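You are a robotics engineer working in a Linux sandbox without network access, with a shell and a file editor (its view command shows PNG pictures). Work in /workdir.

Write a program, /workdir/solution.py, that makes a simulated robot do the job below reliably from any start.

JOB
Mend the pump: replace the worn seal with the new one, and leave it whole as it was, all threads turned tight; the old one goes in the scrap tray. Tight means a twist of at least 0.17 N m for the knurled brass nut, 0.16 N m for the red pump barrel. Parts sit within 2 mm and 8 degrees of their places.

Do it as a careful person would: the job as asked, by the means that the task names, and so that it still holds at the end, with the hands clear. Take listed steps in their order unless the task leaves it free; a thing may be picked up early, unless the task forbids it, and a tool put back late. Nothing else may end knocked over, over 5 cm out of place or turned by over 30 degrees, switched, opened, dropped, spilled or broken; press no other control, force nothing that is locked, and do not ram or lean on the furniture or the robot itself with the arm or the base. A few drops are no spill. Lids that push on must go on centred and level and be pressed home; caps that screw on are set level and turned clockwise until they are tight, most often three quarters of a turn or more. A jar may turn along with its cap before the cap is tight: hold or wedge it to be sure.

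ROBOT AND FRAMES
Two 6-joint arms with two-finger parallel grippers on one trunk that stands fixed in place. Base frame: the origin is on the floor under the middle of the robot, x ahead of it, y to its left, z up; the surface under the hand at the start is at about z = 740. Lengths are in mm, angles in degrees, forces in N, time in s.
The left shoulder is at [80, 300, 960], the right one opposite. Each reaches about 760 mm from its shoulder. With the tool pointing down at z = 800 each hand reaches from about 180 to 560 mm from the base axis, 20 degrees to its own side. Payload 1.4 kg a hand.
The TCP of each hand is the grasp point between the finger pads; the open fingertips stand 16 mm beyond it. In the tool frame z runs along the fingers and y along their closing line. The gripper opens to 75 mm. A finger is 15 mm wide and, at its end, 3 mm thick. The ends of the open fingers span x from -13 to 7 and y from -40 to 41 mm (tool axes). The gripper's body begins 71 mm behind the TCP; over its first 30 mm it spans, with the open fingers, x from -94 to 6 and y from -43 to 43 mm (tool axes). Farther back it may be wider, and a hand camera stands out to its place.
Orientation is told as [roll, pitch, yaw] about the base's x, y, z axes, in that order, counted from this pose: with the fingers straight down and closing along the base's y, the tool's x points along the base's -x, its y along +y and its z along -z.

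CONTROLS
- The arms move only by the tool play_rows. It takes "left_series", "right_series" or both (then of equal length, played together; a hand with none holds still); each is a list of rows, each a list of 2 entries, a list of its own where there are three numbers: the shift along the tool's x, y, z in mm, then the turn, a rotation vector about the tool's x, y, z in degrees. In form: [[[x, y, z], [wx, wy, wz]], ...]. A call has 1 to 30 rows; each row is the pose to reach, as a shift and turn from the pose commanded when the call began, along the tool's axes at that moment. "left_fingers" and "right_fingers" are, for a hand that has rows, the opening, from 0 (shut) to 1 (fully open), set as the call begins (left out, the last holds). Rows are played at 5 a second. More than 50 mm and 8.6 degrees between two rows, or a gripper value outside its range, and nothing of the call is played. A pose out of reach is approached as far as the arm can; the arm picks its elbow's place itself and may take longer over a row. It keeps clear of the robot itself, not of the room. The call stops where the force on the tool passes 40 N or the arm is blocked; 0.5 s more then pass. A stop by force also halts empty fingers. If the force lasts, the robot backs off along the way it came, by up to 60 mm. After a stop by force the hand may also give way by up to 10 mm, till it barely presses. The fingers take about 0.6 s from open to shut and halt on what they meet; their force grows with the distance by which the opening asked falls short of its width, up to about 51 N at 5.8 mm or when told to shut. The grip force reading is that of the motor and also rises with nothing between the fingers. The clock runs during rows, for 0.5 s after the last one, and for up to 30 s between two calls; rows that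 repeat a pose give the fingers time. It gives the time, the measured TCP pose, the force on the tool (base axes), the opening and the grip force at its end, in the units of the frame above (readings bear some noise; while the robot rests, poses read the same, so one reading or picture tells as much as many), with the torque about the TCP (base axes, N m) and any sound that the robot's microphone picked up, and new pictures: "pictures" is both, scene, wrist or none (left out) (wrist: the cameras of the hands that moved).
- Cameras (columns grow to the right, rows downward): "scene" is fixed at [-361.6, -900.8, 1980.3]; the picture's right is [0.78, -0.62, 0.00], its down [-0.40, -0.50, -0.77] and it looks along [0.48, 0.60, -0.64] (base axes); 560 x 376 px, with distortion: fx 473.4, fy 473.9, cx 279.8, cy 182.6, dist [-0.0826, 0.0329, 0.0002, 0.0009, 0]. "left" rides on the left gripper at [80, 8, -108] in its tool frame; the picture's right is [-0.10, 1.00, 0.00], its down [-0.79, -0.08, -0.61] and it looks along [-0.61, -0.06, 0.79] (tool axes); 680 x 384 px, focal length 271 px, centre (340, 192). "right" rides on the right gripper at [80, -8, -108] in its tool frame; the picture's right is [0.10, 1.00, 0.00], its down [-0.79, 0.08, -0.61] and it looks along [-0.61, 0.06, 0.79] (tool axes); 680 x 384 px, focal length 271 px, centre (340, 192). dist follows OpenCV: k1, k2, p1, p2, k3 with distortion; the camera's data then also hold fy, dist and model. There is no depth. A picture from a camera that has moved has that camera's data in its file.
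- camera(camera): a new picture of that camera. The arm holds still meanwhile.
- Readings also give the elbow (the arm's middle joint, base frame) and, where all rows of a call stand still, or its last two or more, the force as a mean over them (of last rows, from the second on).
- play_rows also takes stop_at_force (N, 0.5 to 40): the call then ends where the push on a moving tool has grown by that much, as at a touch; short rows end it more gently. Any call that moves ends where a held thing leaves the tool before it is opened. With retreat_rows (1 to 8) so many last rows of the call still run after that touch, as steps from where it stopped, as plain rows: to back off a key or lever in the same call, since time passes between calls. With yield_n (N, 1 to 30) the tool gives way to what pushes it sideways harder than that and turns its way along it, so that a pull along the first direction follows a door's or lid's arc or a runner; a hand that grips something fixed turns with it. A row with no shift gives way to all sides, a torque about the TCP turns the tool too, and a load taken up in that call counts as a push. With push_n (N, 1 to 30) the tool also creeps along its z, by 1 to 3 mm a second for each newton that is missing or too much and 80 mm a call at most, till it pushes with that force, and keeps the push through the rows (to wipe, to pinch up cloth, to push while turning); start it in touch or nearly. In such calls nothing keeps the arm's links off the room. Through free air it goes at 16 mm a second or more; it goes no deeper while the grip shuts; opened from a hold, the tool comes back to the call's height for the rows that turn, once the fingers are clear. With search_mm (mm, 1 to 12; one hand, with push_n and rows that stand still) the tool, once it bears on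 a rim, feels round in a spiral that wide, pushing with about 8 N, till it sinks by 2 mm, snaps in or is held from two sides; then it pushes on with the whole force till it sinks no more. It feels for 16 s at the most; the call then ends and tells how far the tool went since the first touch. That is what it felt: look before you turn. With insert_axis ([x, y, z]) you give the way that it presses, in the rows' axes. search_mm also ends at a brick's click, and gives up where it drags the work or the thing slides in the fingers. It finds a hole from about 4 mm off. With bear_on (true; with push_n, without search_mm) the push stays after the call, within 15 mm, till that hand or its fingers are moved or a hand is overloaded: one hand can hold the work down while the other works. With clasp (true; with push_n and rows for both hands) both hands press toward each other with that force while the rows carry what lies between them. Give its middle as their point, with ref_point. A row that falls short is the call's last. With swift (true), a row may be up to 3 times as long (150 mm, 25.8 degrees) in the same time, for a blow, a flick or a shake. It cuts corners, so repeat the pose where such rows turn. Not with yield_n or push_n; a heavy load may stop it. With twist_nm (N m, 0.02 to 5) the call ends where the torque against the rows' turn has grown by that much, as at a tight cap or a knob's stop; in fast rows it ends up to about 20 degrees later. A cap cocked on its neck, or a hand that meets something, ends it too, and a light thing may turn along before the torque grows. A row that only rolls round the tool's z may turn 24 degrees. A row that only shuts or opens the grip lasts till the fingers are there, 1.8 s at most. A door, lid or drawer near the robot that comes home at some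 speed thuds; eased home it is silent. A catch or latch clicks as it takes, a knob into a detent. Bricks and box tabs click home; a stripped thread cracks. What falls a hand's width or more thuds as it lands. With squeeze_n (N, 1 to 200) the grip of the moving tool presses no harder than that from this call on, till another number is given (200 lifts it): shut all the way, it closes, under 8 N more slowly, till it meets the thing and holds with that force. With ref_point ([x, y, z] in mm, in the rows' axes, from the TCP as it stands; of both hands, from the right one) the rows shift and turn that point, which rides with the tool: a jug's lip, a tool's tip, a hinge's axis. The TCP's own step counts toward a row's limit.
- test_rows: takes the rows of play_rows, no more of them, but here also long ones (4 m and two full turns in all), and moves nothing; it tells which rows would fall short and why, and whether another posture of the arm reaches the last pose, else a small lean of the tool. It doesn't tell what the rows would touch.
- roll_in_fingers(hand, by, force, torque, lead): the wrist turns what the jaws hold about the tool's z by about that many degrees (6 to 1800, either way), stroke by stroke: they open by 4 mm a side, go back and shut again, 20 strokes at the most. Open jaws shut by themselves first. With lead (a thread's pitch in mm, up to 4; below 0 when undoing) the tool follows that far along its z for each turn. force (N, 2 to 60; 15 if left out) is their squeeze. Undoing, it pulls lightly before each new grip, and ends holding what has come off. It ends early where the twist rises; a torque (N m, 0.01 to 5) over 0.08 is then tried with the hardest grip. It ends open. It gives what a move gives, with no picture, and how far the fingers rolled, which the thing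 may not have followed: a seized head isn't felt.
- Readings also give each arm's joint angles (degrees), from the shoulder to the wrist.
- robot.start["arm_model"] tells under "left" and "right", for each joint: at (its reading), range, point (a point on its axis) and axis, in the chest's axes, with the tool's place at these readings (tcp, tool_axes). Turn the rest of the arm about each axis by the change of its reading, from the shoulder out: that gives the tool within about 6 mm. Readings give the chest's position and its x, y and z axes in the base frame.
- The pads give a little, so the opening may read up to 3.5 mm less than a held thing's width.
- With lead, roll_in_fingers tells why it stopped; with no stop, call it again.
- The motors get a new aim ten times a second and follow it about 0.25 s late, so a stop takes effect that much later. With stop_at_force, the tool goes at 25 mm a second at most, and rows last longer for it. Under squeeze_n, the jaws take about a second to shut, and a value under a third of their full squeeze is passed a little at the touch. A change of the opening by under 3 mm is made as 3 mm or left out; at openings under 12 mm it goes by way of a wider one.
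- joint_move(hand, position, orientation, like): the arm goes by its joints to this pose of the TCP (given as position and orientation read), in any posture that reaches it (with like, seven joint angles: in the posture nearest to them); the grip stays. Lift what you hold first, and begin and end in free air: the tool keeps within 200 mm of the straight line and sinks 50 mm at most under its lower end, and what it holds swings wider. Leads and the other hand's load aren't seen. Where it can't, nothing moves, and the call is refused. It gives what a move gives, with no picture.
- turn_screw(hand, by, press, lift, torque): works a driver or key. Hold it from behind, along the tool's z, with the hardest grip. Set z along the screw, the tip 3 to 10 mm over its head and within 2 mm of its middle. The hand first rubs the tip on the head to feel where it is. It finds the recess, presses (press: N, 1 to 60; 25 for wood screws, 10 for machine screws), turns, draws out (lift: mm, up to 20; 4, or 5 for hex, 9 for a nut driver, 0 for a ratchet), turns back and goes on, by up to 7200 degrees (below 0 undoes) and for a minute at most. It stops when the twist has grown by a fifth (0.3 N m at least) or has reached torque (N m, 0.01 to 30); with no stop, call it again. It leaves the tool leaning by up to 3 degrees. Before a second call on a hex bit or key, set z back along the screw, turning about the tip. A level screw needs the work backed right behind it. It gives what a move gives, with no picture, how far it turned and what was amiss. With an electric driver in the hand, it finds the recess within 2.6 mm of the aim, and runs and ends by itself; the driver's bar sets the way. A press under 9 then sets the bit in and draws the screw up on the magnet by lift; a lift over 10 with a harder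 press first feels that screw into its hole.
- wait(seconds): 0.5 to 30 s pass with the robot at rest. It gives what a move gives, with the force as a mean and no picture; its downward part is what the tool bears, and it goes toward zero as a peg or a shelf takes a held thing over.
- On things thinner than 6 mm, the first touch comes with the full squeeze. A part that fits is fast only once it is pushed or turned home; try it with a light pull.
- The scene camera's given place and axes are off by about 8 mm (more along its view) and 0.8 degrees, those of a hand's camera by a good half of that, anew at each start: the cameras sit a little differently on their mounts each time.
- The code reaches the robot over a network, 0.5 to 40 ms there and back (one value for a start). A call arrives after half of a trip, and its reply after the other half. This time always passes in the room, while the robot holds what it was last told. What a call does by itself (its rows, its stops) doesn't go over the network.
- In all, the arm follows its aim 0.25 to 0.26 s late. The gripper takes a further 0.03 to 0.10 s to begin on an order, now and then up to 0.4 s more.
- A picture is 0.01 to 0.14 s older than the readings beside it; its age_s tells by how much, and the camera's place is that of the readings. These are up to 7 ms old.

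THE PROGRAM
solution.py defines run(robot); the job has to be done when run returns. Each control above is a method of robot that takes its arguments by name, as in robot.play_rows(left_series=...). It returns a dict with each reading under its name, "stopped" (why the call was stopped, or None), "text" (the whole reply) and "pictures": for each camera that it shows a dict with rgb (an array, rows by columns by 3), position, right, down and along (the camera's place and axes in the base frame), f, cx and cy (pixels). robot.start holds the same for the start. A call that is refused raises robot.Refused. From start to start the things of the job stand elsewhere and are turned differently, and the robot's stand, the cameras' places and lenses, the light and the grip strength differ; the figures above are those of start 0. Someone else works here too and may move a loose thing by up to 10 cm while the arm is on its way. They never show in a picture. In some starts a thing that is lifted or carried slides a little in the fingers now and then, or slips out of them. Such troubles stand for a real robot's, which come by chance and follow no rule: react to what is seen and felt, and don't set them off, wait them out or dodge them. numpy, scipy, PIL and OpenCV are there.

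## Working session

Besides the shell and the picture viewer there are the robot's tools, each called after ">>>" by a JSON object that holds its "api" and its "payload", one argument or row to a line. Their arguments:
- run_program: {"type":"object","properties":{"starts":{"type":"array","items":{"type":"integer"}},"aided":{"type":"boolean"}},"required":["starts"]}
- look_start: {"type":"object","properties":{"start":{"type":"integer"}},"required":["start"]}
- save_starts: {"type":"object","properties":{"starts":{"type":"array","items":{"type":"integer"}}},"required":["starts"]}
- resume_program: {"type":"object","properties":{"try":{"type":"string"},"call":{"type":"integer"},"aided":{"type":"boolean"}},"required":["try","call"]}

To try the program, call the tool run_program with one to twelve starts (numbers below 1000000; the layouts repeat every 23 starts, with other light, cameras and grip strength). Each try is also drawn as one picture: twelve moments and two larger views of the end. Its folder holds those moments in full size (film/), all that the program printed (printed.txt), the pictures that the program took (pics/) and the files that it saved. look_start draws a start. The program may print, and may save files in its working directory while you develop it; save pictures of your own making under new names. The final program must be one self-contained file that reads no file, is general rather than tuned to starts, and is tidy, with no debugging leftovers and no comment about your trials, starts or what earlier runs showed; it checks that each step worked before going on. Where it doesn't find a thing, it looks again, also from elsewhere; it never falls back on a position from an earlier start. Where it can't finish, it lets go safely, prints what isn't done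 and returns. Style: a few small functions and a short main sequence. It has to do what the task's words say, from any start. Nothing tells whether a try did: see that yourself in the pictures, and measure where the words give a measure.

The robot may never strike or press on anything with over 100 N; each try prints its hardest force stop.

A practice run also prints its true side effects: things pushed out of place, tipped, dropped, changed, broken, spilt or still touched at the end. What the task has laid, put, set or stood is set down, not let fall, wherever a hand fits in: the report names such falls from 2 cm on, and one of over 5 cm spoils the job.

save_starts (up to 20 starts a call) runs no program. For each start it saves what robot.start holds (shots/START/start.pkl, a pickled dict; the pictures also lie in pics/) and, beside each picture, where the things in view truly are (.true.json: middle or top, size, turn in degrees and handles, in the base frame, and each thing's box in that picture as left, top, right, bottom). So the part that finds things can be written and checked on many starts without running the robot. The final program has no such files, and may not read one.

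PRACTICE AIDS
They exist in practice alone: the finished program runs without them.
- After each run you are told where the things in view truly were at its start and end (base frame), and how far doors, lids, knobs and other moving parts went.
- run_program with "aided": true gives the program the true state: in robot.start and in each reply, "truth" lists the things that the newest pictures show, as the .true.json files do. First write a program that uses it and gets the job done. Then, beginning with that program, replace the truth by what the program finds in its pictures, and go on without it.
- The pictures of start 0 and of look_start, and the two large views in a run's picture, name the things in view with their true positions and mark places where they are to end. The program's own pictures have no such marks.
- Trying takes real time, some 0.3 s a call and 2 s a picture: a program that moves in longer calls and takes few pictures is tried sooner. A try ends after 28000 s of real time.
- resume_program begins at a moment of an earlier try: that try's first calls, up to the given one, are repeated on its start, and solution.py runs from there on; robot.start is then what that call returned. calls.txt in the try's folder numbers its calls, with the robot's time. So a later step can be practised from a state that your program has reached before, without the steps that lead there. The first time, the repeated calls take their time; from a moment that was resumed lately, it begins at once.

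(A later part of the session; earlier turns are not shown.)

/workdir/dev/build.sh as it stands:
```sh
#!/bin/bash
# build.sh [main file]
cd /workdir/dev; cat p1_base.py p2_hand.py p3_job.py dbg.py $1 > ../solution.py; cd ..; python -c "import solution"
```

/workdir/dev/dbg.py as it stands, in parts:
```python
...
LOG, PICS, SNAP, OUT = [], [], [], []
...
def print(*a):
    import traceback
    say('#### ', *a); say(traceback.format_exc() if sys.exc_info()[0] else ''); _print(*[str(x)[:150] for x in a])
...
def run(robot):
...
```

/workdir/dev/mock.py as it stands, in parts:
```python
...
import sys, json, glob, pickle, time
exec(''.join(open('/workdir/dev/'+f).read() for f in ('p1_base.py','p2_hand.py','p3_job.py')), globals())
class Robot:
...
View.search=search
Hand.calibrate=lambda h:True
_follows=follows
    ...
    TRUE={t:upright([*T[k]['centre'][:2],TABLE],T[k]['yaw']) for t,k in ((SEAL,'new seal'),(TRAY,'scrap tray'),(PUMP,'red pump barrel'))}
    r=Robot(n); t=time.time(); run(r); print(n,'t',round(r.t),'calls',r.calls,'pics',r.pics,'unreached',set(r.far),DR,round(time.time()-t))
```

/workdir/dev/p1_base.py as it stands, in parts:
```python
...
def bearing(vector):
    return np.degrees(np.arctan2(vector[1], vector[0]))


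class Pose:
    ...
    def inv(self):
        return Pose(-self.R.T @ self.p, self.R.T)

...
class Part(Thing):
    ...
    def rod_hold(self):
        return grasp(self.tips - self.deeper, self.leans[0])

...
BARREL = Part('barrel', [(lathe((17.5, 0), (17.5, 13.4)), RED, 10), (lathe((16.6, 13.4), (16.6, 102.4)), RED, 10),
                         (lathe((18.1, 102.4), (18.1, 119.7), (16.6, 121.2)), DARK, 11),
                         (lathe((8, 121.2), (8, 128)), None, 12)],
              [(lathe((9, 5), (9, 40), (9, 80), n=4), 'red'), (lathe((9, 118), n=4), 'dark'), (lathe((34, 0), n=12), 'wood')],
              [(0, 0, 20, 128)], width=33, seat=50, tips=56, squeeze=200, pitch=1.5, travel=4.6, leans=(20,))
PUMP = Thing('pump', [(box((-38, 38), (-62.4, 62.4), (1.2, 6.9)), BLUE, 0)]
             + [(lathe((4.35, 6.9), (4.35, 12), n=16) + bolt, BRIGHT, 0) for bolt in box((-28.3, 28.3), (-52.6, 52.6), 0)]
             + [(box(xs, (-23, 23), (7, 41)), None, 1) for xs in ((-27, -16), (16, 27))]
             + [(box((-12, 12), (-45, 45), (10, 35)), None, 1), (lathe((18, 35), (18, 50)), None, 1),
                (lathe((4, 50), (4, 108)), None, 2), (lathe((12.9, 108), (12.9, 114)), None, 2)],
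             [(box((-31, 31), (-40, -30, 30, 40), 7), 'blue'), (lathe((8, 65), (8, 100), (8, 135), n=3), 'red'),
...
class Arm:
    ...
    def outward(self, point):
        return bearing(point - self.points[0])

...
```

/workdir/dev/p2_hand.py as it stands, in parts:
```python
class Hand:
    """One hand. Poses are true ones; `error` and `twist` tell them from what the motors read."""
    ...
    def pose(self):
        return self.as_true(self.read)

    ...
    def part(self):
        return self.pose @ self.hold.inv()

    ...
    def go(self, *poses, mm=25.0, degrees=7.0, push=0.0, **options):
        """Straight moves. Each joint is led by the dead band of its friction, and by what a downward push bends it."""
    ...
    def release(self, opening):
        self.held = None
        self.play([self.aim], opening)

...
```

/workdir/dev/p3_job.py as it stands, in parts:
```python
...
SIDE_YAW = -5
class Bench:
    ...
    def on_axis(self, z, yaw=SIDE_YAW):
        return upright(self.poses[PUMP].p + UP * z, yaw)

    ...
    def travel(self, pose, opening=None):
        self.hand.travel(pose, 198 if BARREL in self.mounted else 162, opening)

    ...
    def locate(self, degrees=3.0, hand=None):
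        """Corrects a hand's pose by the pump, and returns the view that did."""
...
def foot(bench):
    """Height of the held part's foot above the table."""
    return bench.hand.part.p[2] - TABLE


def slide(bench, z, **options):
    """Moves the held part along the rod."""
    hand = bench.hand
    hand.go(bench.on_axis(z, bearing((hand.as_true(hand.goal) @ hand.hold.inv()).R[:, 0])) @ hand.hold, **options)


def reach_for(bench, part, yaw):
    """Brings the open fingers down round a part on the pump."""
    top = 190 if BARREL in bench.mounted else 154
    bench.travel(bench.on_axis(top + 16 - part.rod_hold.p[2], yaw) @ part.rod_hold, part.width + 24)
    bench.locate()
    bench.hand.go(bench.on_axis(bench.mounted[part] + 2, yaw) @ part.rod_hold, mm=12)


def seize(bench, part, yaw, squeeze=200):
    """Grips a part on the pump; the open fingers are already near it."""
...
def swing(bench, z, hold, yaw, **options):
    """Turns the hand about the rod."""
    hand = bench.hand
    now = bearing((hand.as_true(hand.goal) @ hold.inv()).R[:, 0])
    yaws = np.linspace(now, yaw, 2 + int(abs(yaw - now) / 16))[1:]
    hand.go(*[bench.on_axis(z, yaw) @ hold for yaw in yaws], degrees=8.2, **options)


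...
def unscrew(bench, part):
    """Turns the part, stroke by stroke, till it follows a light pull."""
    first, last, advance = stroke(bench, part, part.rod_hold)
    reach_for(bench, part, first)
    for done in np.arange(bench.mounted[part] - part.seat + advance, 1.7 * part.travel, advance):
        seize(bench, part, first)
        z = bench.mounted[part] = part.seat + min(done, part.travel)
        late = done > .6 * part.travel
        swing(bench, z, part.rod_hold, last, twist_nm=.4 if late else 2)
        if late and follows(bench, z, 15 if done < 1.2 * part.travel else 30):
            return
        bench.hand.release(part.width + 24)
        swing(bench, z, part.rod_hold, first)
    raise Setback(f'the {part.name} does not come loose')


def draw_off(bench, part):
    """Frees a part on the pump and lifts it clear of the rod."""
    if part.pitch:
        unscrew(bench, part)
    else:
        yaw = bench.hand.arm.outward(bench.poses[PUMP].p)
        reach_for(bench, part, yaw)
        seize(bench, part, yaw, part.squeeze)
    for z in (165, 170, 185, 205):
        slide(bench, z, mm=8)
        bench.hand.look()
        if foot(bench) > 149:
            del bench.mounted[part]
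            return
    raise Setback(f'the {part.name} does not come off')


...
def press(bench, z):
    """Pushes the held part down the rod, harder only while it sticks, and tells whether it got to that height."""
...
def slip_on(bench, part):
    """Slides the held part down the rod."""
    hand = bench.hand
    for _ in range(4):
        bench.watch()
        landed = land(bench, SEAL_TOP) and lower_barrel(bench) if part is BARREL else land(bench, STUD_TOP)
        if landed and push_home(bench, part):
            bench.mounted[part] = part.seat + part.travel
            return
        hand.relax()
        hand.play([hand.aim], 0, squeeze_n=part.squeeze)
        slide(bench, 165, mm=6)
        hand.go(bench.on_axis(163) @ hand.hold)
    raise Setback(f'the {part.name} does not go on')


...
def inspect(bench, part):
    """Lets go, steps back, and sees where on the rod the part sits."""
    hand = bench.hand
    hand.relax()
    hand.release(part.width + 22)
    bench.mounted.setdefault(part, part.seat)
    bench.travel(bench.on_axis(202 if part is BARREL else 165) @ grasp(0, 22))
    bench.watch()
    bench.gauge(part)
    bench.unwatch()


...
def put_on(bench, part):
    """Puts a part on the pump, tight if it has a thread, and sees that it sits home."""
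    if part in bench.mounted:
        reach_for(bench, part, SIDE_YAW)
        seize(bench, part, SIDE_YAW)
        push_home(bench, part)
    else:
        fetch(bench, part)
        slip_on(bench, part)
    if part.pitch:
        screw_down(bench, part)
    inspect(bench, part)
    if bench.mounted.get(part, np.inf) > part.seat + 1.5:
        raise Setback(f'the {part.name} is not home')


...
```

```bash
cd /workdir/dev && python - <<'EOF'
s=open('p3_job.py').read()
s=s.replace('''def reach_for(bench, part, yaw):
    """Brings the open fingers down round a part on the pump."""
    top = 190 if BARREL in bench.mounted else 154
    bench.travel(bench.on_axis(top + 16 - part.rod_hold.p[2], yaw) @ part.rod_hold, part.width + 24)
    bench.locate()
    bench.hand.go(bench.on_axis(bench.mounted[part] + 2, yaw) @ part.rod_hold, mm=12)


def seize(bench, part, yaw, squeeze=200):''','''def reach_for(bench, part):
    """Brings the open fingers down round a part on the pump."""
    top = 190 if BARREL in bench.mounted else 154
    bench.travel(bench.on_axis(top + 16 - part.rod_hold.p[2]) @ part.rod_hold, part.width + 24)
    bench.locate()
    bench.hand.go(bench.on_axis(bench.mounted[part] + 2) @ part.rod_hold, mm=12)


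def seize(bench, part, yaw=SIDE_YAW, squeeze=200):''')
s=s.replace('''    reach_for(bench, part, first)
    for done in np.arange(bench.mounted[part] - part.seat + advance, 1.7 * part.travel, advance):
        seize(bench, part, first)
''','''    for done in np.arange(bench.mounted[part] - part.seat + advance, 1.7 * part.travel, advance):
        swing(bench, bench.mounted[part], part.rod_hold, first)
        seize(bench, part, first)
''')
s=s.replace('''            return
        bench.hand.release(part.width + 24)
        swing(bench, z, part.rod_hold, first)
''','''            return swing(bench, z + 25, part.rod_hold, SIDE_YAW)
        bench.hand.release(part.width + 24)
''')
s=s.replace('''    if part.pitch:
        unscrew(bench, part)
    else:
        yaw = bench.hand.arm.outward(bench.poses[PUMP].p)
        reach_for(bench, part, yaw)
        seize(bench, part, yaw, part.squeeze)
''','''    reach_for(bench, part)
    unscrew(bench, part) if part.pitch else seize(bench, part, squeeze=part.squeeze)
''')
s=s.replace('''        reach_for(bench, part, SIDE_YAW)
        seize(bench, part, SIDE_YAW)
''','''        reach_for(bench, part)
        seize(bench, part)
''')
open('p3_job.py','w').write(s)
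s=open('mock.py').read()
s=s.replace("Hand.calibrate=","Hand.FRICTION=Hand.SOFTNESS=np.zeros(6)\nHand.calibrate=")
open('mock.py','w').write(s)
EOF
python mock.py | cut -c1-260
```

```text
Setback: the new seal does not go on
Setback: the new seal does not go on
Setback: the new seal does not go on
Setback: the new seal does not go on
Setback: the new seal does not go on
Stopped: the new seal keeps going wrong. Not done: put on the new seal, put on the spreader, put on the nut, put on the barrel
0 t 1011 calls 647 pics 457 unreached set() {'new seal:pick': 18, 'new seal:fetch': 18} 3
Setback: the new seal does not go on
Setback: the new seal does not go on
Setback: the new seal does not go on
Setback: the new seal does not go on
Setback: the new seal does not go on
Stopped: the new seal keeps going wrong. Not done: put on the new seal, put on the spreader, put on the nut, put on the barrel
1 t 1016 calls 647 pics 457 unreached set() {'new seal:pick': 18, 'new seal:fetch': 18} 3
Setback: the new seal does not go on
Setback: the new seal does not go on
Setback: the new seal does not go on
Setback: the new seal does not go on
Setback: the new seal does not go on
Stopped: the new seal keeps going wrong. Not done: put on the new seal, put on the spreader, put on the nut, put on the barrel
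2 t 1016 calls 647 pics 457 unreached set() {'worn seal:scrap': 12, 'worn seal:set_down': 12, 'new seal:pick': 30} 3
Setback: the new seal does not go on
Setback: the new seal does not go on
Setback: the new seal does not go on
Setback: the new seal does not go on
Setback: the new seal does not go on
Stopped: the new seal keeps going wrong. Not done: put on the new seal, put on the spreader, put on the nut, put on the barrel
3 t 1032 calls 647 pics 457 unreached set() {} 3
Setback: the new seal does not go on
Setback: the new seal does not go on
Setback: the new seal does not go on
Setback: the new seal does not go on
Setback: the new seal does not go on
Stopped: the new seal keeps going wrong. Not done: put on the new seal, put on the spreader, put on the nut, put on the barrel
4 t 1014 calls 647 pics 457 unreached set() {} 3
Setback: the new seal does not go on
Setback: the new seal does not go on
Setback: the new seal does not go on
Setback: the new seal does not go on
Setback: the new seal does not go on
Stopped: the new seal keeps going wrong. Not done: put on the new seal, put on the spreader, put on the nut, put on the barrel
5 t 1025 calls 647 pics 457 unreached set() {'worn seal:scrap': 6, 'worn seal:set_down': 24, 'new seal:pick': 30} 3
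Setback: the new seal does not go on
Setback: the new seal does not go on
Setback: the new seal does not go on
Setback: the new seal does not go on
Setback: the new seal does not go on
Stopped: the new seal keeps going wrong. Not done: put on the new seal, put on the spreader, put on the nut, put on the barrel
6 t 1017 calls 647 pics 457 unreached set() {} 3
Setback: the new seal does not go on
Setback: the new seal does not go on
Setback: the new seal does not go on
Setback: the new seal does not go on
Setback: the new seal does not go on
Stopped: the new seal keeps going wrong. Not done: put on the new seal, put on the spreader, put on the nut, put on the barrel
7 t 1021 calls 647 pics 457 unreached set() {'new seal:pick': 30, 'new seal:fetch': 30} 3
Setback: the new seal does not go on
Setback: the new seal does not go on
Setback: the new seal does not go on
Setback: the new seal does not go on
Setback: the new seal does not go on
Stopped: the new seal keeps going wrong. Not done: put on the new seal, put on the spreader, put on the nut, put on the barrel
8 t 1010 calls 647 pics 457 unreached set() {'worn seal:scrap': 18, 'worn seal:set_down': 18, 'new seal:pick': 18} 3
Setback: the new seal does not go on
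Setback: the new seal does not go on
Setback: the new seal does not go on
Setback: the new seal does not go on
Setback: the new seal does not go on
Stopped: the new seal keeps going wrong. Not done: put on the new seal, put on the spreader, put on the nut, put on the barrel
9 t 1018 calls 647 pics 457 unreached set() {'new seal:pick': 6, 'new seal:fetch': 30} 3
Setback: the new seal does not go on
Setback: the new seal does not go on
Setback: the new seal does not go on
Setback: the new seal does not go on
Setback: the new seal does not go on
Stopped: the new seal keeps going wrong. Not done: put on the new seal, put on the spreader, put on the nut, put on the barrel
10 t 1017 calls 647 pics 457 unreached set() {'new seal:pick': 24, 'new seal:fetch': 24} 3
Setback: the new seal does not go on
Setback: the new seal does not go on
Setback: the new seal does not go on
Setback: the new seal does not go on
Setback: the new seal does not go on
Stopped: the new seal keeps going wrong. Not done: put on the new seal, put on the spreader, put on the nut, put on the barrel
11 t 1016 calls 647 pics 457 unreached set() {'new seal:pick': 6, 'new seal:fetch': 30} 3
Setback: the new seal does not go on
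Setback: the new seal does not go on
Setback: the new seal does not go on
Setback: the new seal does not go on
Setback: the new seal does not go on
Stopped: the new seal keeps going wrong. Not done: put on the new seal, put on the spreader, put on the nut, put on the barrel
12 t 1013 calls 647 pics 457 unreached set() {'worn seal:scrap': 24, 'worn seal:set_down': 24, 'new seal:pick': 24} 3
Setback: the new seal does not go on
Setback: the new seal does not go on
Setback: the new seal does not go on
Setback: the new seal does not go on
Setback: the new seal does not go on
Stopped: the new seal keeps going wrong. Not done: put on the new seal, put on the spreader, put on the nut, put on the barrel
13 t 1015 calls 647 pics 457 unreached set() {'new seal:pick': 30, 'new seal:fetch': 30} 3
Setback: the new seal does not go on
Setback: the new seal does not go on
Setback: the new seal does not go on
Setback: the new seal does not go on
Setback: the new seal does not go on
Stopped: the new seal keeps going wrong. Not done: put on the new seal, put on the spreader, put on the nut, put on the barrel
14 t 1018 calls 647 pics 457 unreached set() {'worn seal:scrap': 24, 'worn seal:set_down': 24, 'new seal:pick': 24} 3
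Setback: the new seal does not go on
Setback: the new seal does not go on
Setback: the new seal does not go on
Setback: the new seal does not go on
Setback: the new seal does not go on
Stopped: the new seal keeps going wrong. Not done: put on the new seal, put on the spreader, put on the nut, put on the barrel
15 t 1021 calls 647 pics 457 unreached set() {'worn seal:scrap': 30, 'worn seal:set_down': 30, 'new seal:pick': 30} 3
Setback: the new seal does not go on
Setback: the new seal does not go on
Setback: the new seal does not go on
Setback: the new seal does not go on
Setback: the new seal does not go on
Stopped: the new seal keeps going wrong. Not done: put on the new seal, put on the spreader, put on the nut, put on the barrel
16 t 1013 calls 647 pics 457 unreached set() {'worn seal:scrap': 6, 'worn seal:set_down': 30, 'new seal:pick': 36, 'new seal:fetch': 30} 3
Setback: the new seal does not go on
Setback: the new seal does not go on
Setback: the new seal does not go on
Setback: the new seal does not go on
Setback: the new seal does not go on
Stopped: the new seal keeps going wrong. Not done: put on the new seal, put on the spreader, put on the nut, put on the barrel
17 t 1015 calls 647 pics 457 unreached set() {'new seal:pick': 6, 'new seal:fetch': 36} 3
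Setback: the new seal does not go on
Setback: the new seal does not go on
Setback: the new seal does not go on
Setback: the new seal does not go on
Setback: the new seal does not go on
Stopped: the new seal keeps going wrong. Not done: put on the new seal, put on the spreader, put on the nut, put on the barrel
18 t 1013 calls 647 pics 457 unreached set() {'worn seal:scrap': 12, 'worn seal:set_down': 12, 'new seal:pick': 12, 'new seal:fetch': 30} 3
Setback: the new seal does not go on
Setback: the new seal does not go on
Setback: the new seal does not go on
Setback: the new seal does not go on
Setback: the new seal does not go on
Stopped: the new seal keeps going wrong. Not done: put on the new seal, put on the spreader, put on the nut, put on the barrel
19 t 1017 calls 647 pics 457 unreached set() {'new seal:pick': 18, 'new seal:fetch': 18} 3
Setback: the new seal does not go on
Setback: the new seal does not go on
Setback: the new seal does not go on
Setback: the new seal does not go on
Setback: the new seal does not go on
Stopped: the new seal keeps going wrong. Not done: put on the new seal, put on the spreader, put on the nut, put on the barrel
20 t 1011 calls 647 pics 457 unreached set() {'new seal:pick': 6, 'new seal:fetch': 6} 3
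Setback: the new seal does not go on
Setback: the new seal does not go on
Setback: the new seal does not go on
Setback: the new seal does not go on
Setback: the new seal does not go on
Stopped: the new seal keeps going wrong. Not done: put on the new seal, put on the spreader, put on the nut, put on the barrel
21 t 1013 calls 647 pics 457 unreached set() {'worn seal:scrap': 12, 'worn seal:set_down': 6, 'new seal:pick': 30} 3
Setback: the new seal does not go on
Setback: the new seal does not go on
Setback: the new seal does not go on
Setback: the new seal does not go on
Setback: the new seal does not go on
Stopped: the new seal keeps going wrong. Not done: put on the new seal, put on the spreader, put on the nut, put on the barrel
22 t 1023 calls 647 pics 457 unreached set() {} 3
```

```bash
cd /workdir/dev && python - <<'EOF'
s=open('mock.py').read()
s=s.replace("Hand.calibrate=","_press=press\ndef press(b,z): b.hand.go(b.on_axis(z)@b.hand.hold); return _press(b,z)\nHand.calibrate=")
s=s.replace("r=Robot(n); t=time.time(); run(r); print(n,","r=Robot(n); t=time.time(); MSG=[]; _p=print; print=lambda *a:MSG.append(str(a[0])[:50]); run(r); print=_p; DR={k:v for k,v in DR.items() if k.split(':')[1] not in ('pick','fetch','scrap','set_down')}; print(n,set(MSG),")
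open('mock.py','w').write(s)
EOF
python mock.py 2>&1 | cut -c1-200
```

```text
0 {'The pump is mended.'} t 850 calls 404 pics 164 unreached set() {} 3
1 {'The pump is mended.'} t 848 calls 404 pics 164 unreached set() {} 3
2 {'The pump is mended.'} t 847 calls 404 pics 164 unreached set() {'barrel:inspect': 24} 3
3 {'The pump is mended.'} t 854 calls 404 pics 164 unreached set() {} 2
4 {'The pump is mended.'} t 849 calls 404 pics 164 unreached set() {} 2
5 {'The pump is mended.'} t 846 calls 404 pics 164 unreached set() {'barrel:inspect': 24} 3
6 {'The pump is mended.'} t 848 calls 404 pics 164 unreached set() {} 3
7 {'The pump is mended.'} t 848 calls 404 pics 164 unreached set() {} 3
8 {'The pump is mended.'} t 849 calls 404 pics 164 unreached set() {} 3
9 {'The pump is mended.'} t 850 calls 404 pics 164 unreached set() {} 3
10 {'The pump is mended.'} t 851 calls 404 pics 164 unreached set() {} 3
11 {'The pump is mended.'} t 848 calls 404 pics 164 unreached set() {} 3
12 {'The pump is mended.'} t 848 calls 404 pics 164 unreached set() {} 3
13 {'The pump is mended.'} t 848 calls 404 pics 164 unreached set() {} 3
14 {'The pump is mended.'} t 854 calls 404 pics 164 unreached set() {} 3
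15 {'The pump is mended.'} t 850 calls 404 pics 164 unreached set() {} 3
16 {'The pump is mended.'} t 848 calls 404 pics 164 unreached set() {} 3
17 {'The pump is mended.'} t 849 calls 404 pics 164 unreached set() {} 3
18 {'The pump is mended.'} t 847 calls 404 pics 164 unreached set() {} 3
19 {'The pump is mended.'} t 849 calls 404 pics 164 unreached set() {} 3
20 {'The pump is mended.'} t 850 calls 404 pics 164 unreached set() {} 2
21 {'The pump is mended.'} t 848 calls 404 pics 164 unreached set() {} 3
22 {'The pump is mended.'} t 858 calls 404 pics 164 unreached set() {'barrel:inspect': 30} 3
```

```bash
cd /workdir/dev && python - <<'EOF'
s=open('p3_job.py').read()
s=s.replace('''        slide(bench, 165, mm=6)
        hand.go(bench.on_axis(163) @ hand.hold)
''','''        swing(bench, min(165, foot(bench) + 15), hand.hold, SIDE_YAW, mm=6)
        slide(bench, 165, mm=6)
''')
s=s.replace('''    hand.release(part.width + 22)
    bench.mounted.setdefault''','''    hand.release(part.width + 24)
    swing(bench, 0, bench.on_axis(0, bearing(-hand.pose.R[:, 0])).inv() @ hand.pose, SIDE_YAW)
    bench.mounted.setdefault''')
open('p3_job.py','w').write(s)
EOF
python mock.py 2 22 2>&1 | cut -c1-200; ./build.sh
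```

```text
2 {'The pump is mended.'} t 851 calls 408 pics 164 unreached set() {} 3
22 {'The pump is mended.'} t 860 calls 408 pics 164 unreached set() {} 3
```

>>> {"api": "run_program", "payload": {
  "starts": [2,7,22,0],
  "aided": true
}}

```text
start 2: the program ran to its end; ended at 853 s after 586 calls; force stops 0; side effects: none; picture: runs/034_start2/film.png
truly, at the start (base frame, mm): new seal middle [446.0, 162.0, 745.0], turned -142.0 degrees; red pump barrel middle [477.0, 55.0, 854.0], turned -90.0 degrees; scrap top [432.0, -113.0, 744.0], turned 85.0 degrees; brush wheel middle [437.0, -340.0, 756.0], turned -75.0 degrees; black handle middle [470.0, -230.0, 751.0], turned -86.0 degrees; paddle wheel middle [512.0, -285.0, 756.0], turned -100.0 degrees; brush wheel middle [517.0, -350.0, 756.0], turned -84.0 degrees; front orange clip middle [432.0, -483.0, 776.0], turned to 80.0 degrees (shut 0.0, open 80.0); blue cleaner tub middle [461.0, -475.0, 764.0], turned -90.0 degrees; scrap tray middle [432.0, -113.0, 751.0], turned 85.0 degrees; back orange clip middle [512.0, -483.0, 776.0], turned to 80.0 degrees (shut 0.0, open 80.0); yellow sponge middle [437.0, -600.0, 767.0], turned -76.0 degrees; leaflet middle [726.0, -475.0, 873.0], turned -90.0 degrees; clear cleaner lid middle [517.0, -665.0, 758.0], turned -87.0 degrees; leaflet middle [730.0, 52.0, 873.0], turned -87.0 degrees
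truly, at the end (base frame, mm): new seal middle [477.0, 55.0, 860.0], turned -141.0 degrees; white spreader middle [317.0, -15.0, 748.0], turned -120.0 degrees; knurled brass nut middle [307.0, 61.0, 744.0], turned -100.0 degrees; red pump barrel middle [393.0, 318.0, 804.0], turned -13.0 degrees; worn seal middle [439.0, -129.0, 749.0], turned -124.0 degrees; scrap top [428.0, -117.0, 744.0], turned 85.0 degrees; brush wheel middle [437.0, -340.0, 756.0], turned -75.0 degrees; front orange clip middle [432.0, -483.0, 776.0], turned to 80.0 degrees (shut 0.0, open 80.0); blue cleaner tub middle [461.0, -475.0, 764.0], turned -90.0 degrees; brush wheel middle [517.0, -350.0, 756.0], turned -84.0 degrees; black handle middle [470.0, -230.0, 751.0], turned -86.0 degrees; paddle wheel middle [512.0, -285.0, 756.0], turned -100.0 degrees; back orange clip middle [512.0, -483.0, 776.0], turned to 80.0 degrees (shut 0.0, open 80.0); yellow sponge middle [437.0, -600.0, 767.0], turned -76.0 degrees; scrap tray middle [428.0, -117.0, 751.0], turned 85.0 degrees; clear cleaner lid middle [517.0, -665.0, 758.0], turned -87.0 degrees
truly, parts that move: front orange clip turns from 0 (shut) to 80 (open) degrees: 80 at the start, 80 to 80 on the way, 80 at the end; back orange clip turns from 0 (shut) to 80 (open) degrees: 80 at the start, 80 to 80 on the way, 80 at the end
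Setback: the spreader cannot be gripped
Setback: the new seal slipped from the fingers
Setback: the new seal is not home
Setback: the new seal is not home
Setback: the new seal is not home
Setback: the new seal is not home
Stopped: the new seal keeps going wrong. Not done: put on the new seal, put on the spreader, put on the nut, put on the barrel
real 702 cpu 17 pics 181 last put_on new seal

start 7: the program ran to its end; ended at 1357 s after 931 calls; force stops 0; side effects: none; picture: runs/034_start7/film.png
truly, at the start (base frame, mm): new seal middle [539.0, -72.0, 745.0], turned -16.0 degrees; red pump barrel middle [477.0, 105.0, 854.0], turned -90.0 degrees; scrap top [402.0, -56.0, 744.0], turned -56.0 degrees; brush wheel middle [437.0, -290.0, 756.0], turned -75.0 degrees; brush wheel middle [517.0, -300.0, 756.0], turned -84.0 degrees; front orange clip middle [432.0, -433.0, 776.0], turned to 80.0 degrees (shut 0.0, open 80.0); paddle wheel middle [512.0, -235.0, 756.0], turned -100.0 degrees; black handle middle [470.0, -180.0, 751.0], turned -86.0 degrees; blue cleaner tub middle [461.0, -425.0, 764.0], turned -90.0 degrees; back orange clip middle [512.0, -433.0, 776.0], turned to 80.0 degrees (shut 0.0, open 80.0); yellow sponge middle [437.0, -550.0, 767.0], turned -76.0 degrees; scrap tray middle [402.0, -56.0, 751.0], turned -56.0 degrees; leaflet middle [677.0, 188.0, 873.0], turned -99.0 degrees; leaflet middle [726.0, -425.0, 873.0], turned -90.0 degrees; clear cleaner lid middle [517.0, -615.0, 758.0], turned -87.0 degrees
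truly, at the end (base frame, mm): red pump barrel middle [477.0, 105.0, 854.0], turned -21.0 degrees; worn seal middle [419.0, -62.0, 749.0], turned -128.0 degrees; scrap top [402.0, -56.0, 744.0], turned -56.0 degrees; front orange clip middle [432.0, -433.0, 776.0], turned to 80.0 degrees (shut 0.0, open 80.0); brush wheel middle [437.0, -290.0, 756.0], turned -75.0 degrees; blue cleaner tub middle [461.0, -425.0, 764.0], turned -90.0 degrees; back orange clip middle [512.0, -433.0, 776.0], turned to 80.0 degrees (shut 0.0, open 80.0); brush wheel middle [517.0, -300.0, 756.0], turned -84.0 degrees; yellow sponge middle [437.0, -550.0, 767.0], turned -76.0 degrees; paddle wheel middle [512.0, -235.0, 756.0], turned -100.0 degrees; black handle middle [470.0, -180.0, 751.0], turned -86.0 degrees; scrap tray middle [402.0, -56.0, 751.0], turned -56.0 degrees; clear cleaner lid middle [517.0, -615.0, 758.0], turned -87.0 degrees; leaflet middle [677.0, 188.0, 873.0], turned -99.0 degrees; leaflet middle [726.0, -425.0, 873.0], turned -90.0 degrees
truly, parts that move: front orange clip turns from 0 (shut) to 80 (open) degrees: 80 at the start, 80 to 80 on the way, 80 at the end; back orange clip turns from 0 (shut) to 80 (open) degrees: 80 at the start, 80 to 80 on the way, 80 at the end
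Setback: the spreader cannot be gripped
Setback: the new seal slipped from the fingers
The pump is mended.
real 1351 cpu 35 pics 330 last screw_down barrel

start 22: the program ran to its end; ended at 664 s after 445 calls; force stops 0; side effects: none; picture: runs/034_start22/film.png
truly, at the start (base frame, mm): new seal middle [435.0, 185.0, 745.0], turned -159.0 degrees; red pump barrel middle [527.0, 155.0, 854.0], turned -90.0 degrees; scrap top [406.0, 65.0, 744.0], turned -84.0 degrees; front orange clip middle [482.0, -383.0, 776.0], turned to 80.0 degrees (shut 0.0, open 80.0); brush wheel middle [487.0, -240.0, 756.0], turned -75.0 degrees; blue cleaner tub middle [511.0, -375.0, 764.0], turned -90.0 degrees; back orange clip middle [562.0, -383.0, 776.0], turned to 80.0 degrees (shut 0.0, open 80.0); brush wheel middle [567.0, -250.0, 756.0], turned -84.0 degrees; paddle wheel middle [562.0, -185.0, 756.0], turned -100.0 degrees; black handle middle [520.0, -130.0, 751.0], turned -86.0 degrees; yellow sponge middle [487.0, -500.0, 767.0], turned -76.0 degrees; scrap tray middle [406.0, 65.0, 751.0], turned -84.0 degrees; leaflet middle [731.0, 238.0, 873.0], turned -102.0 degrees; clear cleaner lid middle [567.0, -565.0, 758.0], turned -87.0 degrees; leaflet middle [776.0, -375.0, 873.0], turned -90.0 degrees
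truly, at the end (base frame, mm): new seal middle [527.0, 155.0, 860.0], turned -79.0 degrees; white spreader middle [286.0, 121.0, 748.0], turned -136.0 degrees; knurled brass nut middle [346.0, 165.0, 744.0], turned -122.0 degrees; red pump barrel middle [408.0, 371.0, 804.0], turned -21.0 degrees; worn seal middle [411.0, 55.0, 749.0], turned -111.0 degrees; scrap top [405.0, 62.0, 744.0], turned -86.0 degrees; front orange clip middle [482.0, -383.0, 776.0], turned to 80.0 degrees (shut 0.0, open 80.0); brush wheel middle [487.0, -240.0, 756.0], turned -75.0 degrees; blue cleaner tub middle [511.0, -375.0, 764.0], turned -90.0 degrees; yellow sponge middle [487.0, -500.0, 767.0], turned -76.0 degrees; back orange clip middle [562.0, -383.0, 776.0], turned to 80.0 degrees (shut 0.0, open 80.0); scrap tray middle [405.0, 62.0, 751.0], turned -86.0 degrees; brush wheel middle [567.0, -250.0, 756.0], turned -84.0 degrees; paddle wheel middle [562.0, -185.0, 756.0], turned -100.0 degrees; black handle middle [520.0, -130.0, 751.0], turned -86.0 degrees; clear cleaner lid middle [567.0, -565.0, 758.0], turned -87.0 degrees
truly, parts that move: front orange clip turns from 0 (shut) to 80 (open) degrees: 80 at the start, 80 to 80 on the way, 80 at the end; back orange clip turns from 0 (shut) to 80 (open) degrees: 80 at the start, 80 to 80 on the way, 80 at the end
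Setback: the new seal slipped from the fingers
Setback: the new seal is not home
Setback: the new seal is not home
Setback: the new seal is not home
Setback: the new seal is not home
Stopped: the new seal keeps going wrong. Not done: put on the new seal, put on the spreader, put on the nut, put on the barrel
real 519 cpu 13 pics 129 last put_on new seal

start 0: the program ran to its end; ended at 1209 s after 755 calls; force stops 0; side effects: none; picture: runs/034_start0/film.png
truly, at the start (base frame, mm): new seal middle [575.0, 188.0, 745.0], turned -85.0 degrees; red pump barrel middle [477.0, 205.0, 854.0], turned -90.0 degrees; scrap top [501.0, 58.0, 744.0], turned -42.0 degrees; front orange clip middle [432.0, -333.0, 776.0], turned to 80.0 degrees (shut 0.0, open 80.0); blue cleaner tub middle [461.0, -325.0, 764.0], turned -90.0 degrees; back orange clip middle [512.0, -333.0, 776.0], turned to 80.0 degrees (shut 0.0, open 80.0); brush wheel middle [437.0, -190.0, 756.0], turned -75.0 degrees; yellow sponge middle [437.0, -450.0, 767.0], turned -76.0 degrees; brush wheel middle [517.0, -200.0, 756.0], turned -84.0 degrees; paddle wheel middle [512.0, -135.0, 756.0], turned -100.0 degrees; black handle middle [470.0, -80.0, 751.0], turned -86.0 degrees; clear cleaner lid middle [517.0, -515.0, 758.0], turned -87.0 degrees; scrap tray middle [501.0, 58.0, 751.0], turned -42.0 degrees; leaflet middle [726.0, -325.0, 873.0], turned -90.0 degrees; sixteen tooth sprocket middle [351.0, -644.0, 777.0], turned -119.0 degrees; thirteen tooth sprocket middle [445.0, -652.0, 777.0], turned -112.0 degrees
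truly, at the end (base frame, mm): red pump barrel middle [477.0, 205.0, 854.0], turned -48.0 degrees; worn seal middle [493.0, 46.0, 749.0], turned -114.0 degrees; scrap top [498.0, 53.0, 744.0], turned -42.0 degrees; front orange clip middle [432.0, -333.0, 776.0], turned to 80.0 degrees (shut 0.0, open 80.0); yellow sponge middle [437.0, -450.0, 767.0], turned -76.0 degrees; blue cleaner tub middle [461.0, -325.0, 764.0], turned -90.0 degrees; back orange clip middle [512.0, -333.0, 776.0], turned to 80.0 degrees (shut 0.0, open 80.0); brush wheel middle [437.0, -190.0, 756.0], turned -75.0 degrees; brush wheel middle [517.0, -200.0, 756.0], turned -84.0 degrees; clear cleaner lid middle [517.0, -515.0, 758.0], turned -87.0 degrees; sixteen tooth sprocket middle [351.0, -644.0, 777.0], turned -119.0 degrees; paddle wheel middle [512.0, -135.0, 756.0], turned -100.0 degrees; twenty-one tooth sprocket middle [239.0, -646.0, 777.0], turned -107.0 degrees; black handle middle [470.0, -80.0, 751.0], turned -86.0 degrees; thirteen tooth sprocket middle [445.0, -652.0, 777.0], turned -112.0 degrees; scrap tray middle [498.0, 53.0, 751.0], turned -42.0 degrees
truly, parts that move: front orange clip turns from 0 (shut) to 80 (open) degrees: 80 at the start, 80 to 80 on the way, 80 at the end; back orange clip turns from 0 (shut) to 80 (open) degrees: 80 at the start, 80 to 80 on the way, 80 at the end
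Setback: the pump is not seen
Setback: the pump is not seen
Setback: the pump is not seen
Setback: the pump is not seen
Setback: the pump is not seen
Stopped: the barrel keeps going wrong. Not done: put on the barrel
real 1116 cpu 26 pics 253 last recover barrel
```

```bash
cd /workdir/dev; cat > s.sh <<'EOF'
#!/bin/bash
# s.sh run : one line per stage, with setbacks and gauges
for r in /workdir/runs/$1*; do echo "== $(basename $r)"; grep -E "SNAP|####|GAUGE|heard|! stopped" $r/trace.txt | sed -E 's/ +/ /g; s/==== SNAP //; s/truth \(\[([^]]*)\], [^,]*, ([0-9]*)\)/T \1 t\2/; s/; the commanded.*//; s/\(left hand\)//; s/\.0,/,/g; s/stopped in row [0-9]+ : the//' | cut -c1-70 | tr '\n' '|'; echo; done
EOF
chmod +x s.sh; ./s.sh 034
```

```text
== 034_start0
take_off barrel 11.0|take_off nut 140.8|take_off spreader 356.9|take_off worn seal 391.9|put_on new seal 418.4|slip_on new seal 437.6| GAUGE new seal 115.59 T 477, 205, 860.0 t0|put_on spreader 538.0|slip_on spreader 555.7| GAUGE spreader 118.15 T 477, 205, 866.0 t0|put_on nut 597.1|slip_on nut 612.2|screw_down nut 661.3| !  torque grew by the amount asked| GAUGE nut 134.26 T 477, 205, 878.0 t0|put_on barrel 876.5|slip_on barrel 897.2|lower_barrel 981.1|screw_down barrel 1029.5| !  torque grew by the amount asked|#### Setback: the pump is not seen| o = _gauge(b, part); say(' GAUGE', part.name, float(b.mounted.get(par|recover barrel 1148.9|#### Setback: the pump is not seen| o = _gauge(b, part); say(' GAUGE', part.name, float(b.mounted.get(par|recover barrel 1161.9|#### Setback: the pump is not seen| o = _gauge(b, part); say(' GAUGE', part.name, float(b.mounted.get(par|recover barrel 1174.8|#### Setback: the pump is not seen| o = _gauge(b, part); say(' GAUGE', part.name, float(b.mounted.get(par|recover barrel 1187.7|####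 Setback: the pump is not seen| o = _gauge(b, part); say(' GAUGE', part.name, float(b.mounted.get(par|#### Stopped: the barrel keeps going wrong. Not done: put on the barre|
== 034_start2
take_off barrel 18.3|take_off nut 154.7|take_off spreader 398.1|#### Setback: the spreader cannot be gripped|recover spreader 425.6| GAUGE spreader 119.4 T 477, 55, 866.0 t2|take_off spreader 438.6|take_off worn seal 472.8|put_on new seal 500.8|slip_on new seal 520.1| !  held thing left the tool|#### Setback: the new seal slipped from the fingers|recover new seal 689.2| GAUGE new seal 141.24 T 478, 55, 885.0 t8|put_on new seal 704.1| GAUGE new seal 116.84 T 477, 55, 860.0 t2|#### Setback: the new seal is not home|recover new seal 733.1| GAUGE new seal 116.58 T 477, 55, 860.0 t2|put_on new seal 745.2| GAUGE new seal 116.54 T 477, 55, 861.0 t2|#### Setback: the new seal is not home|recover new seal 771.4| GAUGE new seal 116.6 T 477, 55, 861.0 t2|put_on new seal 783.5| GAUGE new seal 116.6 T 477, 55, 861.0 t2|#### Setback: the new seal is not home|recover new seal 811.2| GAUGE new seal 116.61 T 477, 55, 861.0 t2|put_on new seal 823.3| GAUGE new seal 116.6 T 477, 55, 860.0 t2|#### Setback: the new seal is not home|#### Stopped: the new seal keeps going wrong. Not done: put on the new|
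== 034_start22
take_off barrel 11.8|take_off nut 147.5|take_off spreader 375.0|take_off worn seal 408.7|put_on new seal 432.7|slip_on new seal 453.5| !  held thing left the tool|#### Setback: the new seal slipped from the fingers|recover new seal 502.4| GAUGE new seal 115.5 T 527, 155, 860.0 t2|put_on new seal 520.2| GAUGE new seal 117.86 T 527, 155, 860.0 t2|#### Setback: the new seal is not home|recover new seal 545.0| GAUGE new seal 117.55 T 527, 155, 860.0 t2|put_on new seal 558.6| GAUGE new seal 117.26 T 527, 155, 860.0 t1|#### Setback: the new seal is not home|recover new seal 579.8| GAUGE new seal 117.73 T 527, 155, 860.0 t1|put_on new seal 593.5| GAUGE new seal 117.46 T 527, 155, 860.0 t2|#### Setback: the new seal is not home|recover new seal 614.9| GAUGE new seal 117.25 T 527, 155, 860.0 t2|put_on new seal 628.5| GAUGE new seal 117.21 T 527, 155, 860.0 t2|#### Setback: the new seal is not home|#### Stopped: the new seal keeps going wrong. Not done: put on the new|
== 034_start7
take_off barrel 14.4|take_off nut 143.9|take_off spreader 353.5|#### Setback: the spreader cannot be gripped|recover spreader 377.3| GAUGE spreader 118.1 T 477, 105, 866.0 t0|take_off spreader 390.3|take_off worn seal 420.5|put_on new seal 447.0|slip_on new seal 513.3| !  held thing left the tool|#### Setback: the new seal slipped from the fingers|recover new seal 546.7| GAUGE new seal 142.55 T 477, 105, 885.0 t3|put_on new seal 562.8| GAUGE new seal 116.23 T 477, 105, 860.0 t0|put_on spreader 595.1|slip_on spreader 611.4| GAUGE spreader 118.72 T 478, 105, 866.0 t0|put_on nut 739.5|slip_on nut 757.4|screw_down nut 791.4| !  torque grew by the amount asked| GAUGE nut 134.5 T 477, 105, 878.0 t0|put_on barrel 998.7|slip_on barrel 1023.1|lower_barrel 1101.3|lower_barrel 1192.1|screw_down barrel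 1240.0| !  torque grew by the amount asked| GAUGE barrel 49.43 T 477, 105, 854.0 t0|#### The pump is mended.|
```

```bash
cd /workdir/dev && cat > u.sh <<'EOF'
#!/bin/bash
# u.sh run t0 t1 [width] [keep]: compact trace between two robot times
r=$(ls -d /workdir/runs/$1* | tail -1)
awk -v a=$2 -v b=$3 '/^ *[0-9]+\.[0-9] [lr] /{t=$1} t>=a && t<=b' $r/trace.txt | grep -E "^ *[0-9]+\.[0-9] [lr] |SIGHT|GAUGE|SNAP|####|  ! ${5:+|$5}" | sed -E 's/ +/ /g; s/\[ /[/g; s/ \]/]/g; s/ l / /; s/(<[a-z_]+)<[a-z_<>]+ p=/\1 p=/; s/ o=\[/ o[/; s/miss=/m/; s/F=\[[^,]*,[^,]*, ([^]]*)\]/Fz=\1/; s/ truth \(\[([^]]*)\], [^,]*, ([0-9]*)\)/ T \1 t\2/; s/\.0,/,/g; s/ hold \[[^]]*\] T/ T/; s/ p=\[[^]]*\]( .*part=)/\1/; s/ g=[-0-9.]*//; s/ Tz=/ T/; s/; the commanded.*//' | cut -c1-${4:-130}
EOF
chmod +x u.sh; ./u.sh 034_start7 360 378 150 "anchor|error"; ./u.sh 034_start7 396 412
```

```text
 361.7 go<travel p=[326.4 133. 989.5] o[-0. -14.5 -25.1] m[0.3 -1.5 1.1] Fz=-0.9 T-0.06 w=74.7
 fit anchor 0.82 d [4.21 1.69 -1.55] [0.1 0.77 0.36]
 362.6 go<travel p=[326.4 133. 989.5] o[-0. -14.5 -25.1] m[0.3 -1.5 1.1] Fz=-1.4 T-0.04 w=74.7
 365.3 go<travel p=[476.1 109.4 908.6] o[0.1 -15.2 -5.] m[0.7 -0.9 1.4] Fz=0.7 T-0.06 w=44.6
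 fit anchor 0.85 d [1.79 0.47 -1.18] [-0.37 0.48 0.43]
 error [-0.11 1.36 3.82] [-1.83 -2.03 -0.2] true [472.92 107.86 909.75]
 366.5 go<reach_for p=[475.3 109. 887.2] o[-0.1 -15.1 -4.8] m[1.5 -0.5 -1.1] Fz=1.1 T-0.07 w=44.6
 fit anchor 0.89 d [-1.21 -1.03 -0.1] [-0.03 0.21 0.01]
 error [0.56 2.32 3.9] [-1.8 -2.24 -0.21] true [476. 109.91 887.25]
 369.7 shiver<settle p=[476.5 107.8 882.8] o[0.1 -14.9 -5.2] m[0.4 0.7 1.2] Fz=0.5 T0.0 w=44.6
 371.2 grip<seize p=[476.6 107.9 882.8] o[0.1 -14.9 -5.1] m[0.3 0.6 1.2] Fz=-0.1 T0.03 w=27.0
 372.1 release<seize p=[476.5 107.7 882.8] o[0.1 -14.9 -5.1] m[0.4 0.8 1.2] Fz=-0.5 T0.0 w=44.8
 fit anchor 0.87 d [0.38 -0.91 0.75] [0.07 0.05 -0.11]
 error [0.05 3.39 3.14] [-1.87 -2.29 -0.1] true [475.98 108.78 882.09]
 373.9 grip<seize p=[476. 109.1 882.1] o[-0.1 -14.8 -4.9] m[0.4 0.5 1.2] Fz=-0.4 T0.04 w=26.8
 374.8 release<seize p=[475.9 108.9 882.1] o[-0.1 -14.8 -4.9] m[0.5 0.7 1.2] Fz=-1.1 T-0.02 w=44.8
 fit anchor 0.89 d [-0.19 -0.06 0.07] [-0.09 0.11 -0.06]
 error [-0.03 3.21 3.06] [-1.77 -2.4 -0.05] true [475.81 108.71 882.01]
 376.4 grip<seize p=[475.8 108.8 882.] o[0.1 -14.9 -4.9] m[0.5 0.6 1.2] Fz=-0.6 T0.03 w=26.8
 377.3 release<seize p=[475.7 108.6 882.] o[0. -14.9 -4.9] m[0.6 0.8 1.2] Fz=-0.9 T-0.03 w=44.8
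#### Setback: the spreader cannot be gripped
==== SNAP recover spreader 377.3
 378.0 r go<unwatch p=[306.9 -361.2 955.4] o[0.1 0. -0.3] m[1.1 1.2 0.6] Fz=-2.5 T-0.04 w=75.0
 397.8 go<travel p=[325.6 132.5 989.2] o[0.1 -14.7 -25.] m[1.1 -1. 1.4] Fz=-4.5 T-0.11 w=74.9
 398.7 go<travel p=[325.6 132.5 989.2] o[0.1 -14.7 -25.] m[1.1 -1. 1.4] Fz=-2.2 T-0.07 w=74.9
 402.2 go<travel p=[476.3 108.7 914.5] o[-0.1 -15.2 -4.6] m[0.5 -0.2 -4.5] Fz=3.1 T-0.01 w=44.8
 403.2 go<reach_for p=[476.1 108.2 888.6] o[0. -15. -4.7] m[0.8 0.3 -2.4] Fz=2.2 T-0.01 w=44.8
 406.4 shiver<settle p=[476.8 108.6 884.8] o[-0. -15.1 -5.2] m[0.1 -0.1 -0.6] Fz=0.1 T0.0 w=44.8
 408.4 grip<seize p=[476.6 107.1 885.2] o[-0.2 -15.1 -5.] m[0.3 1.4 -1.] Fz=-0.4 T-0.04 w=20.1
 410.1 go<slide o[-0.1 -14.5 -5.] m[0.9 0.5 4.4] Fz=-3.1 T0.01 w=20.1 part=[479.4 107.6 160.6]
 410.9 go<travel o[-0.1 -14.5 -5.] m[0.8 0.5 4.3] Fz=-3.2 T-0.06 w=20.1 part=[480.9 107.3 159.2]
```

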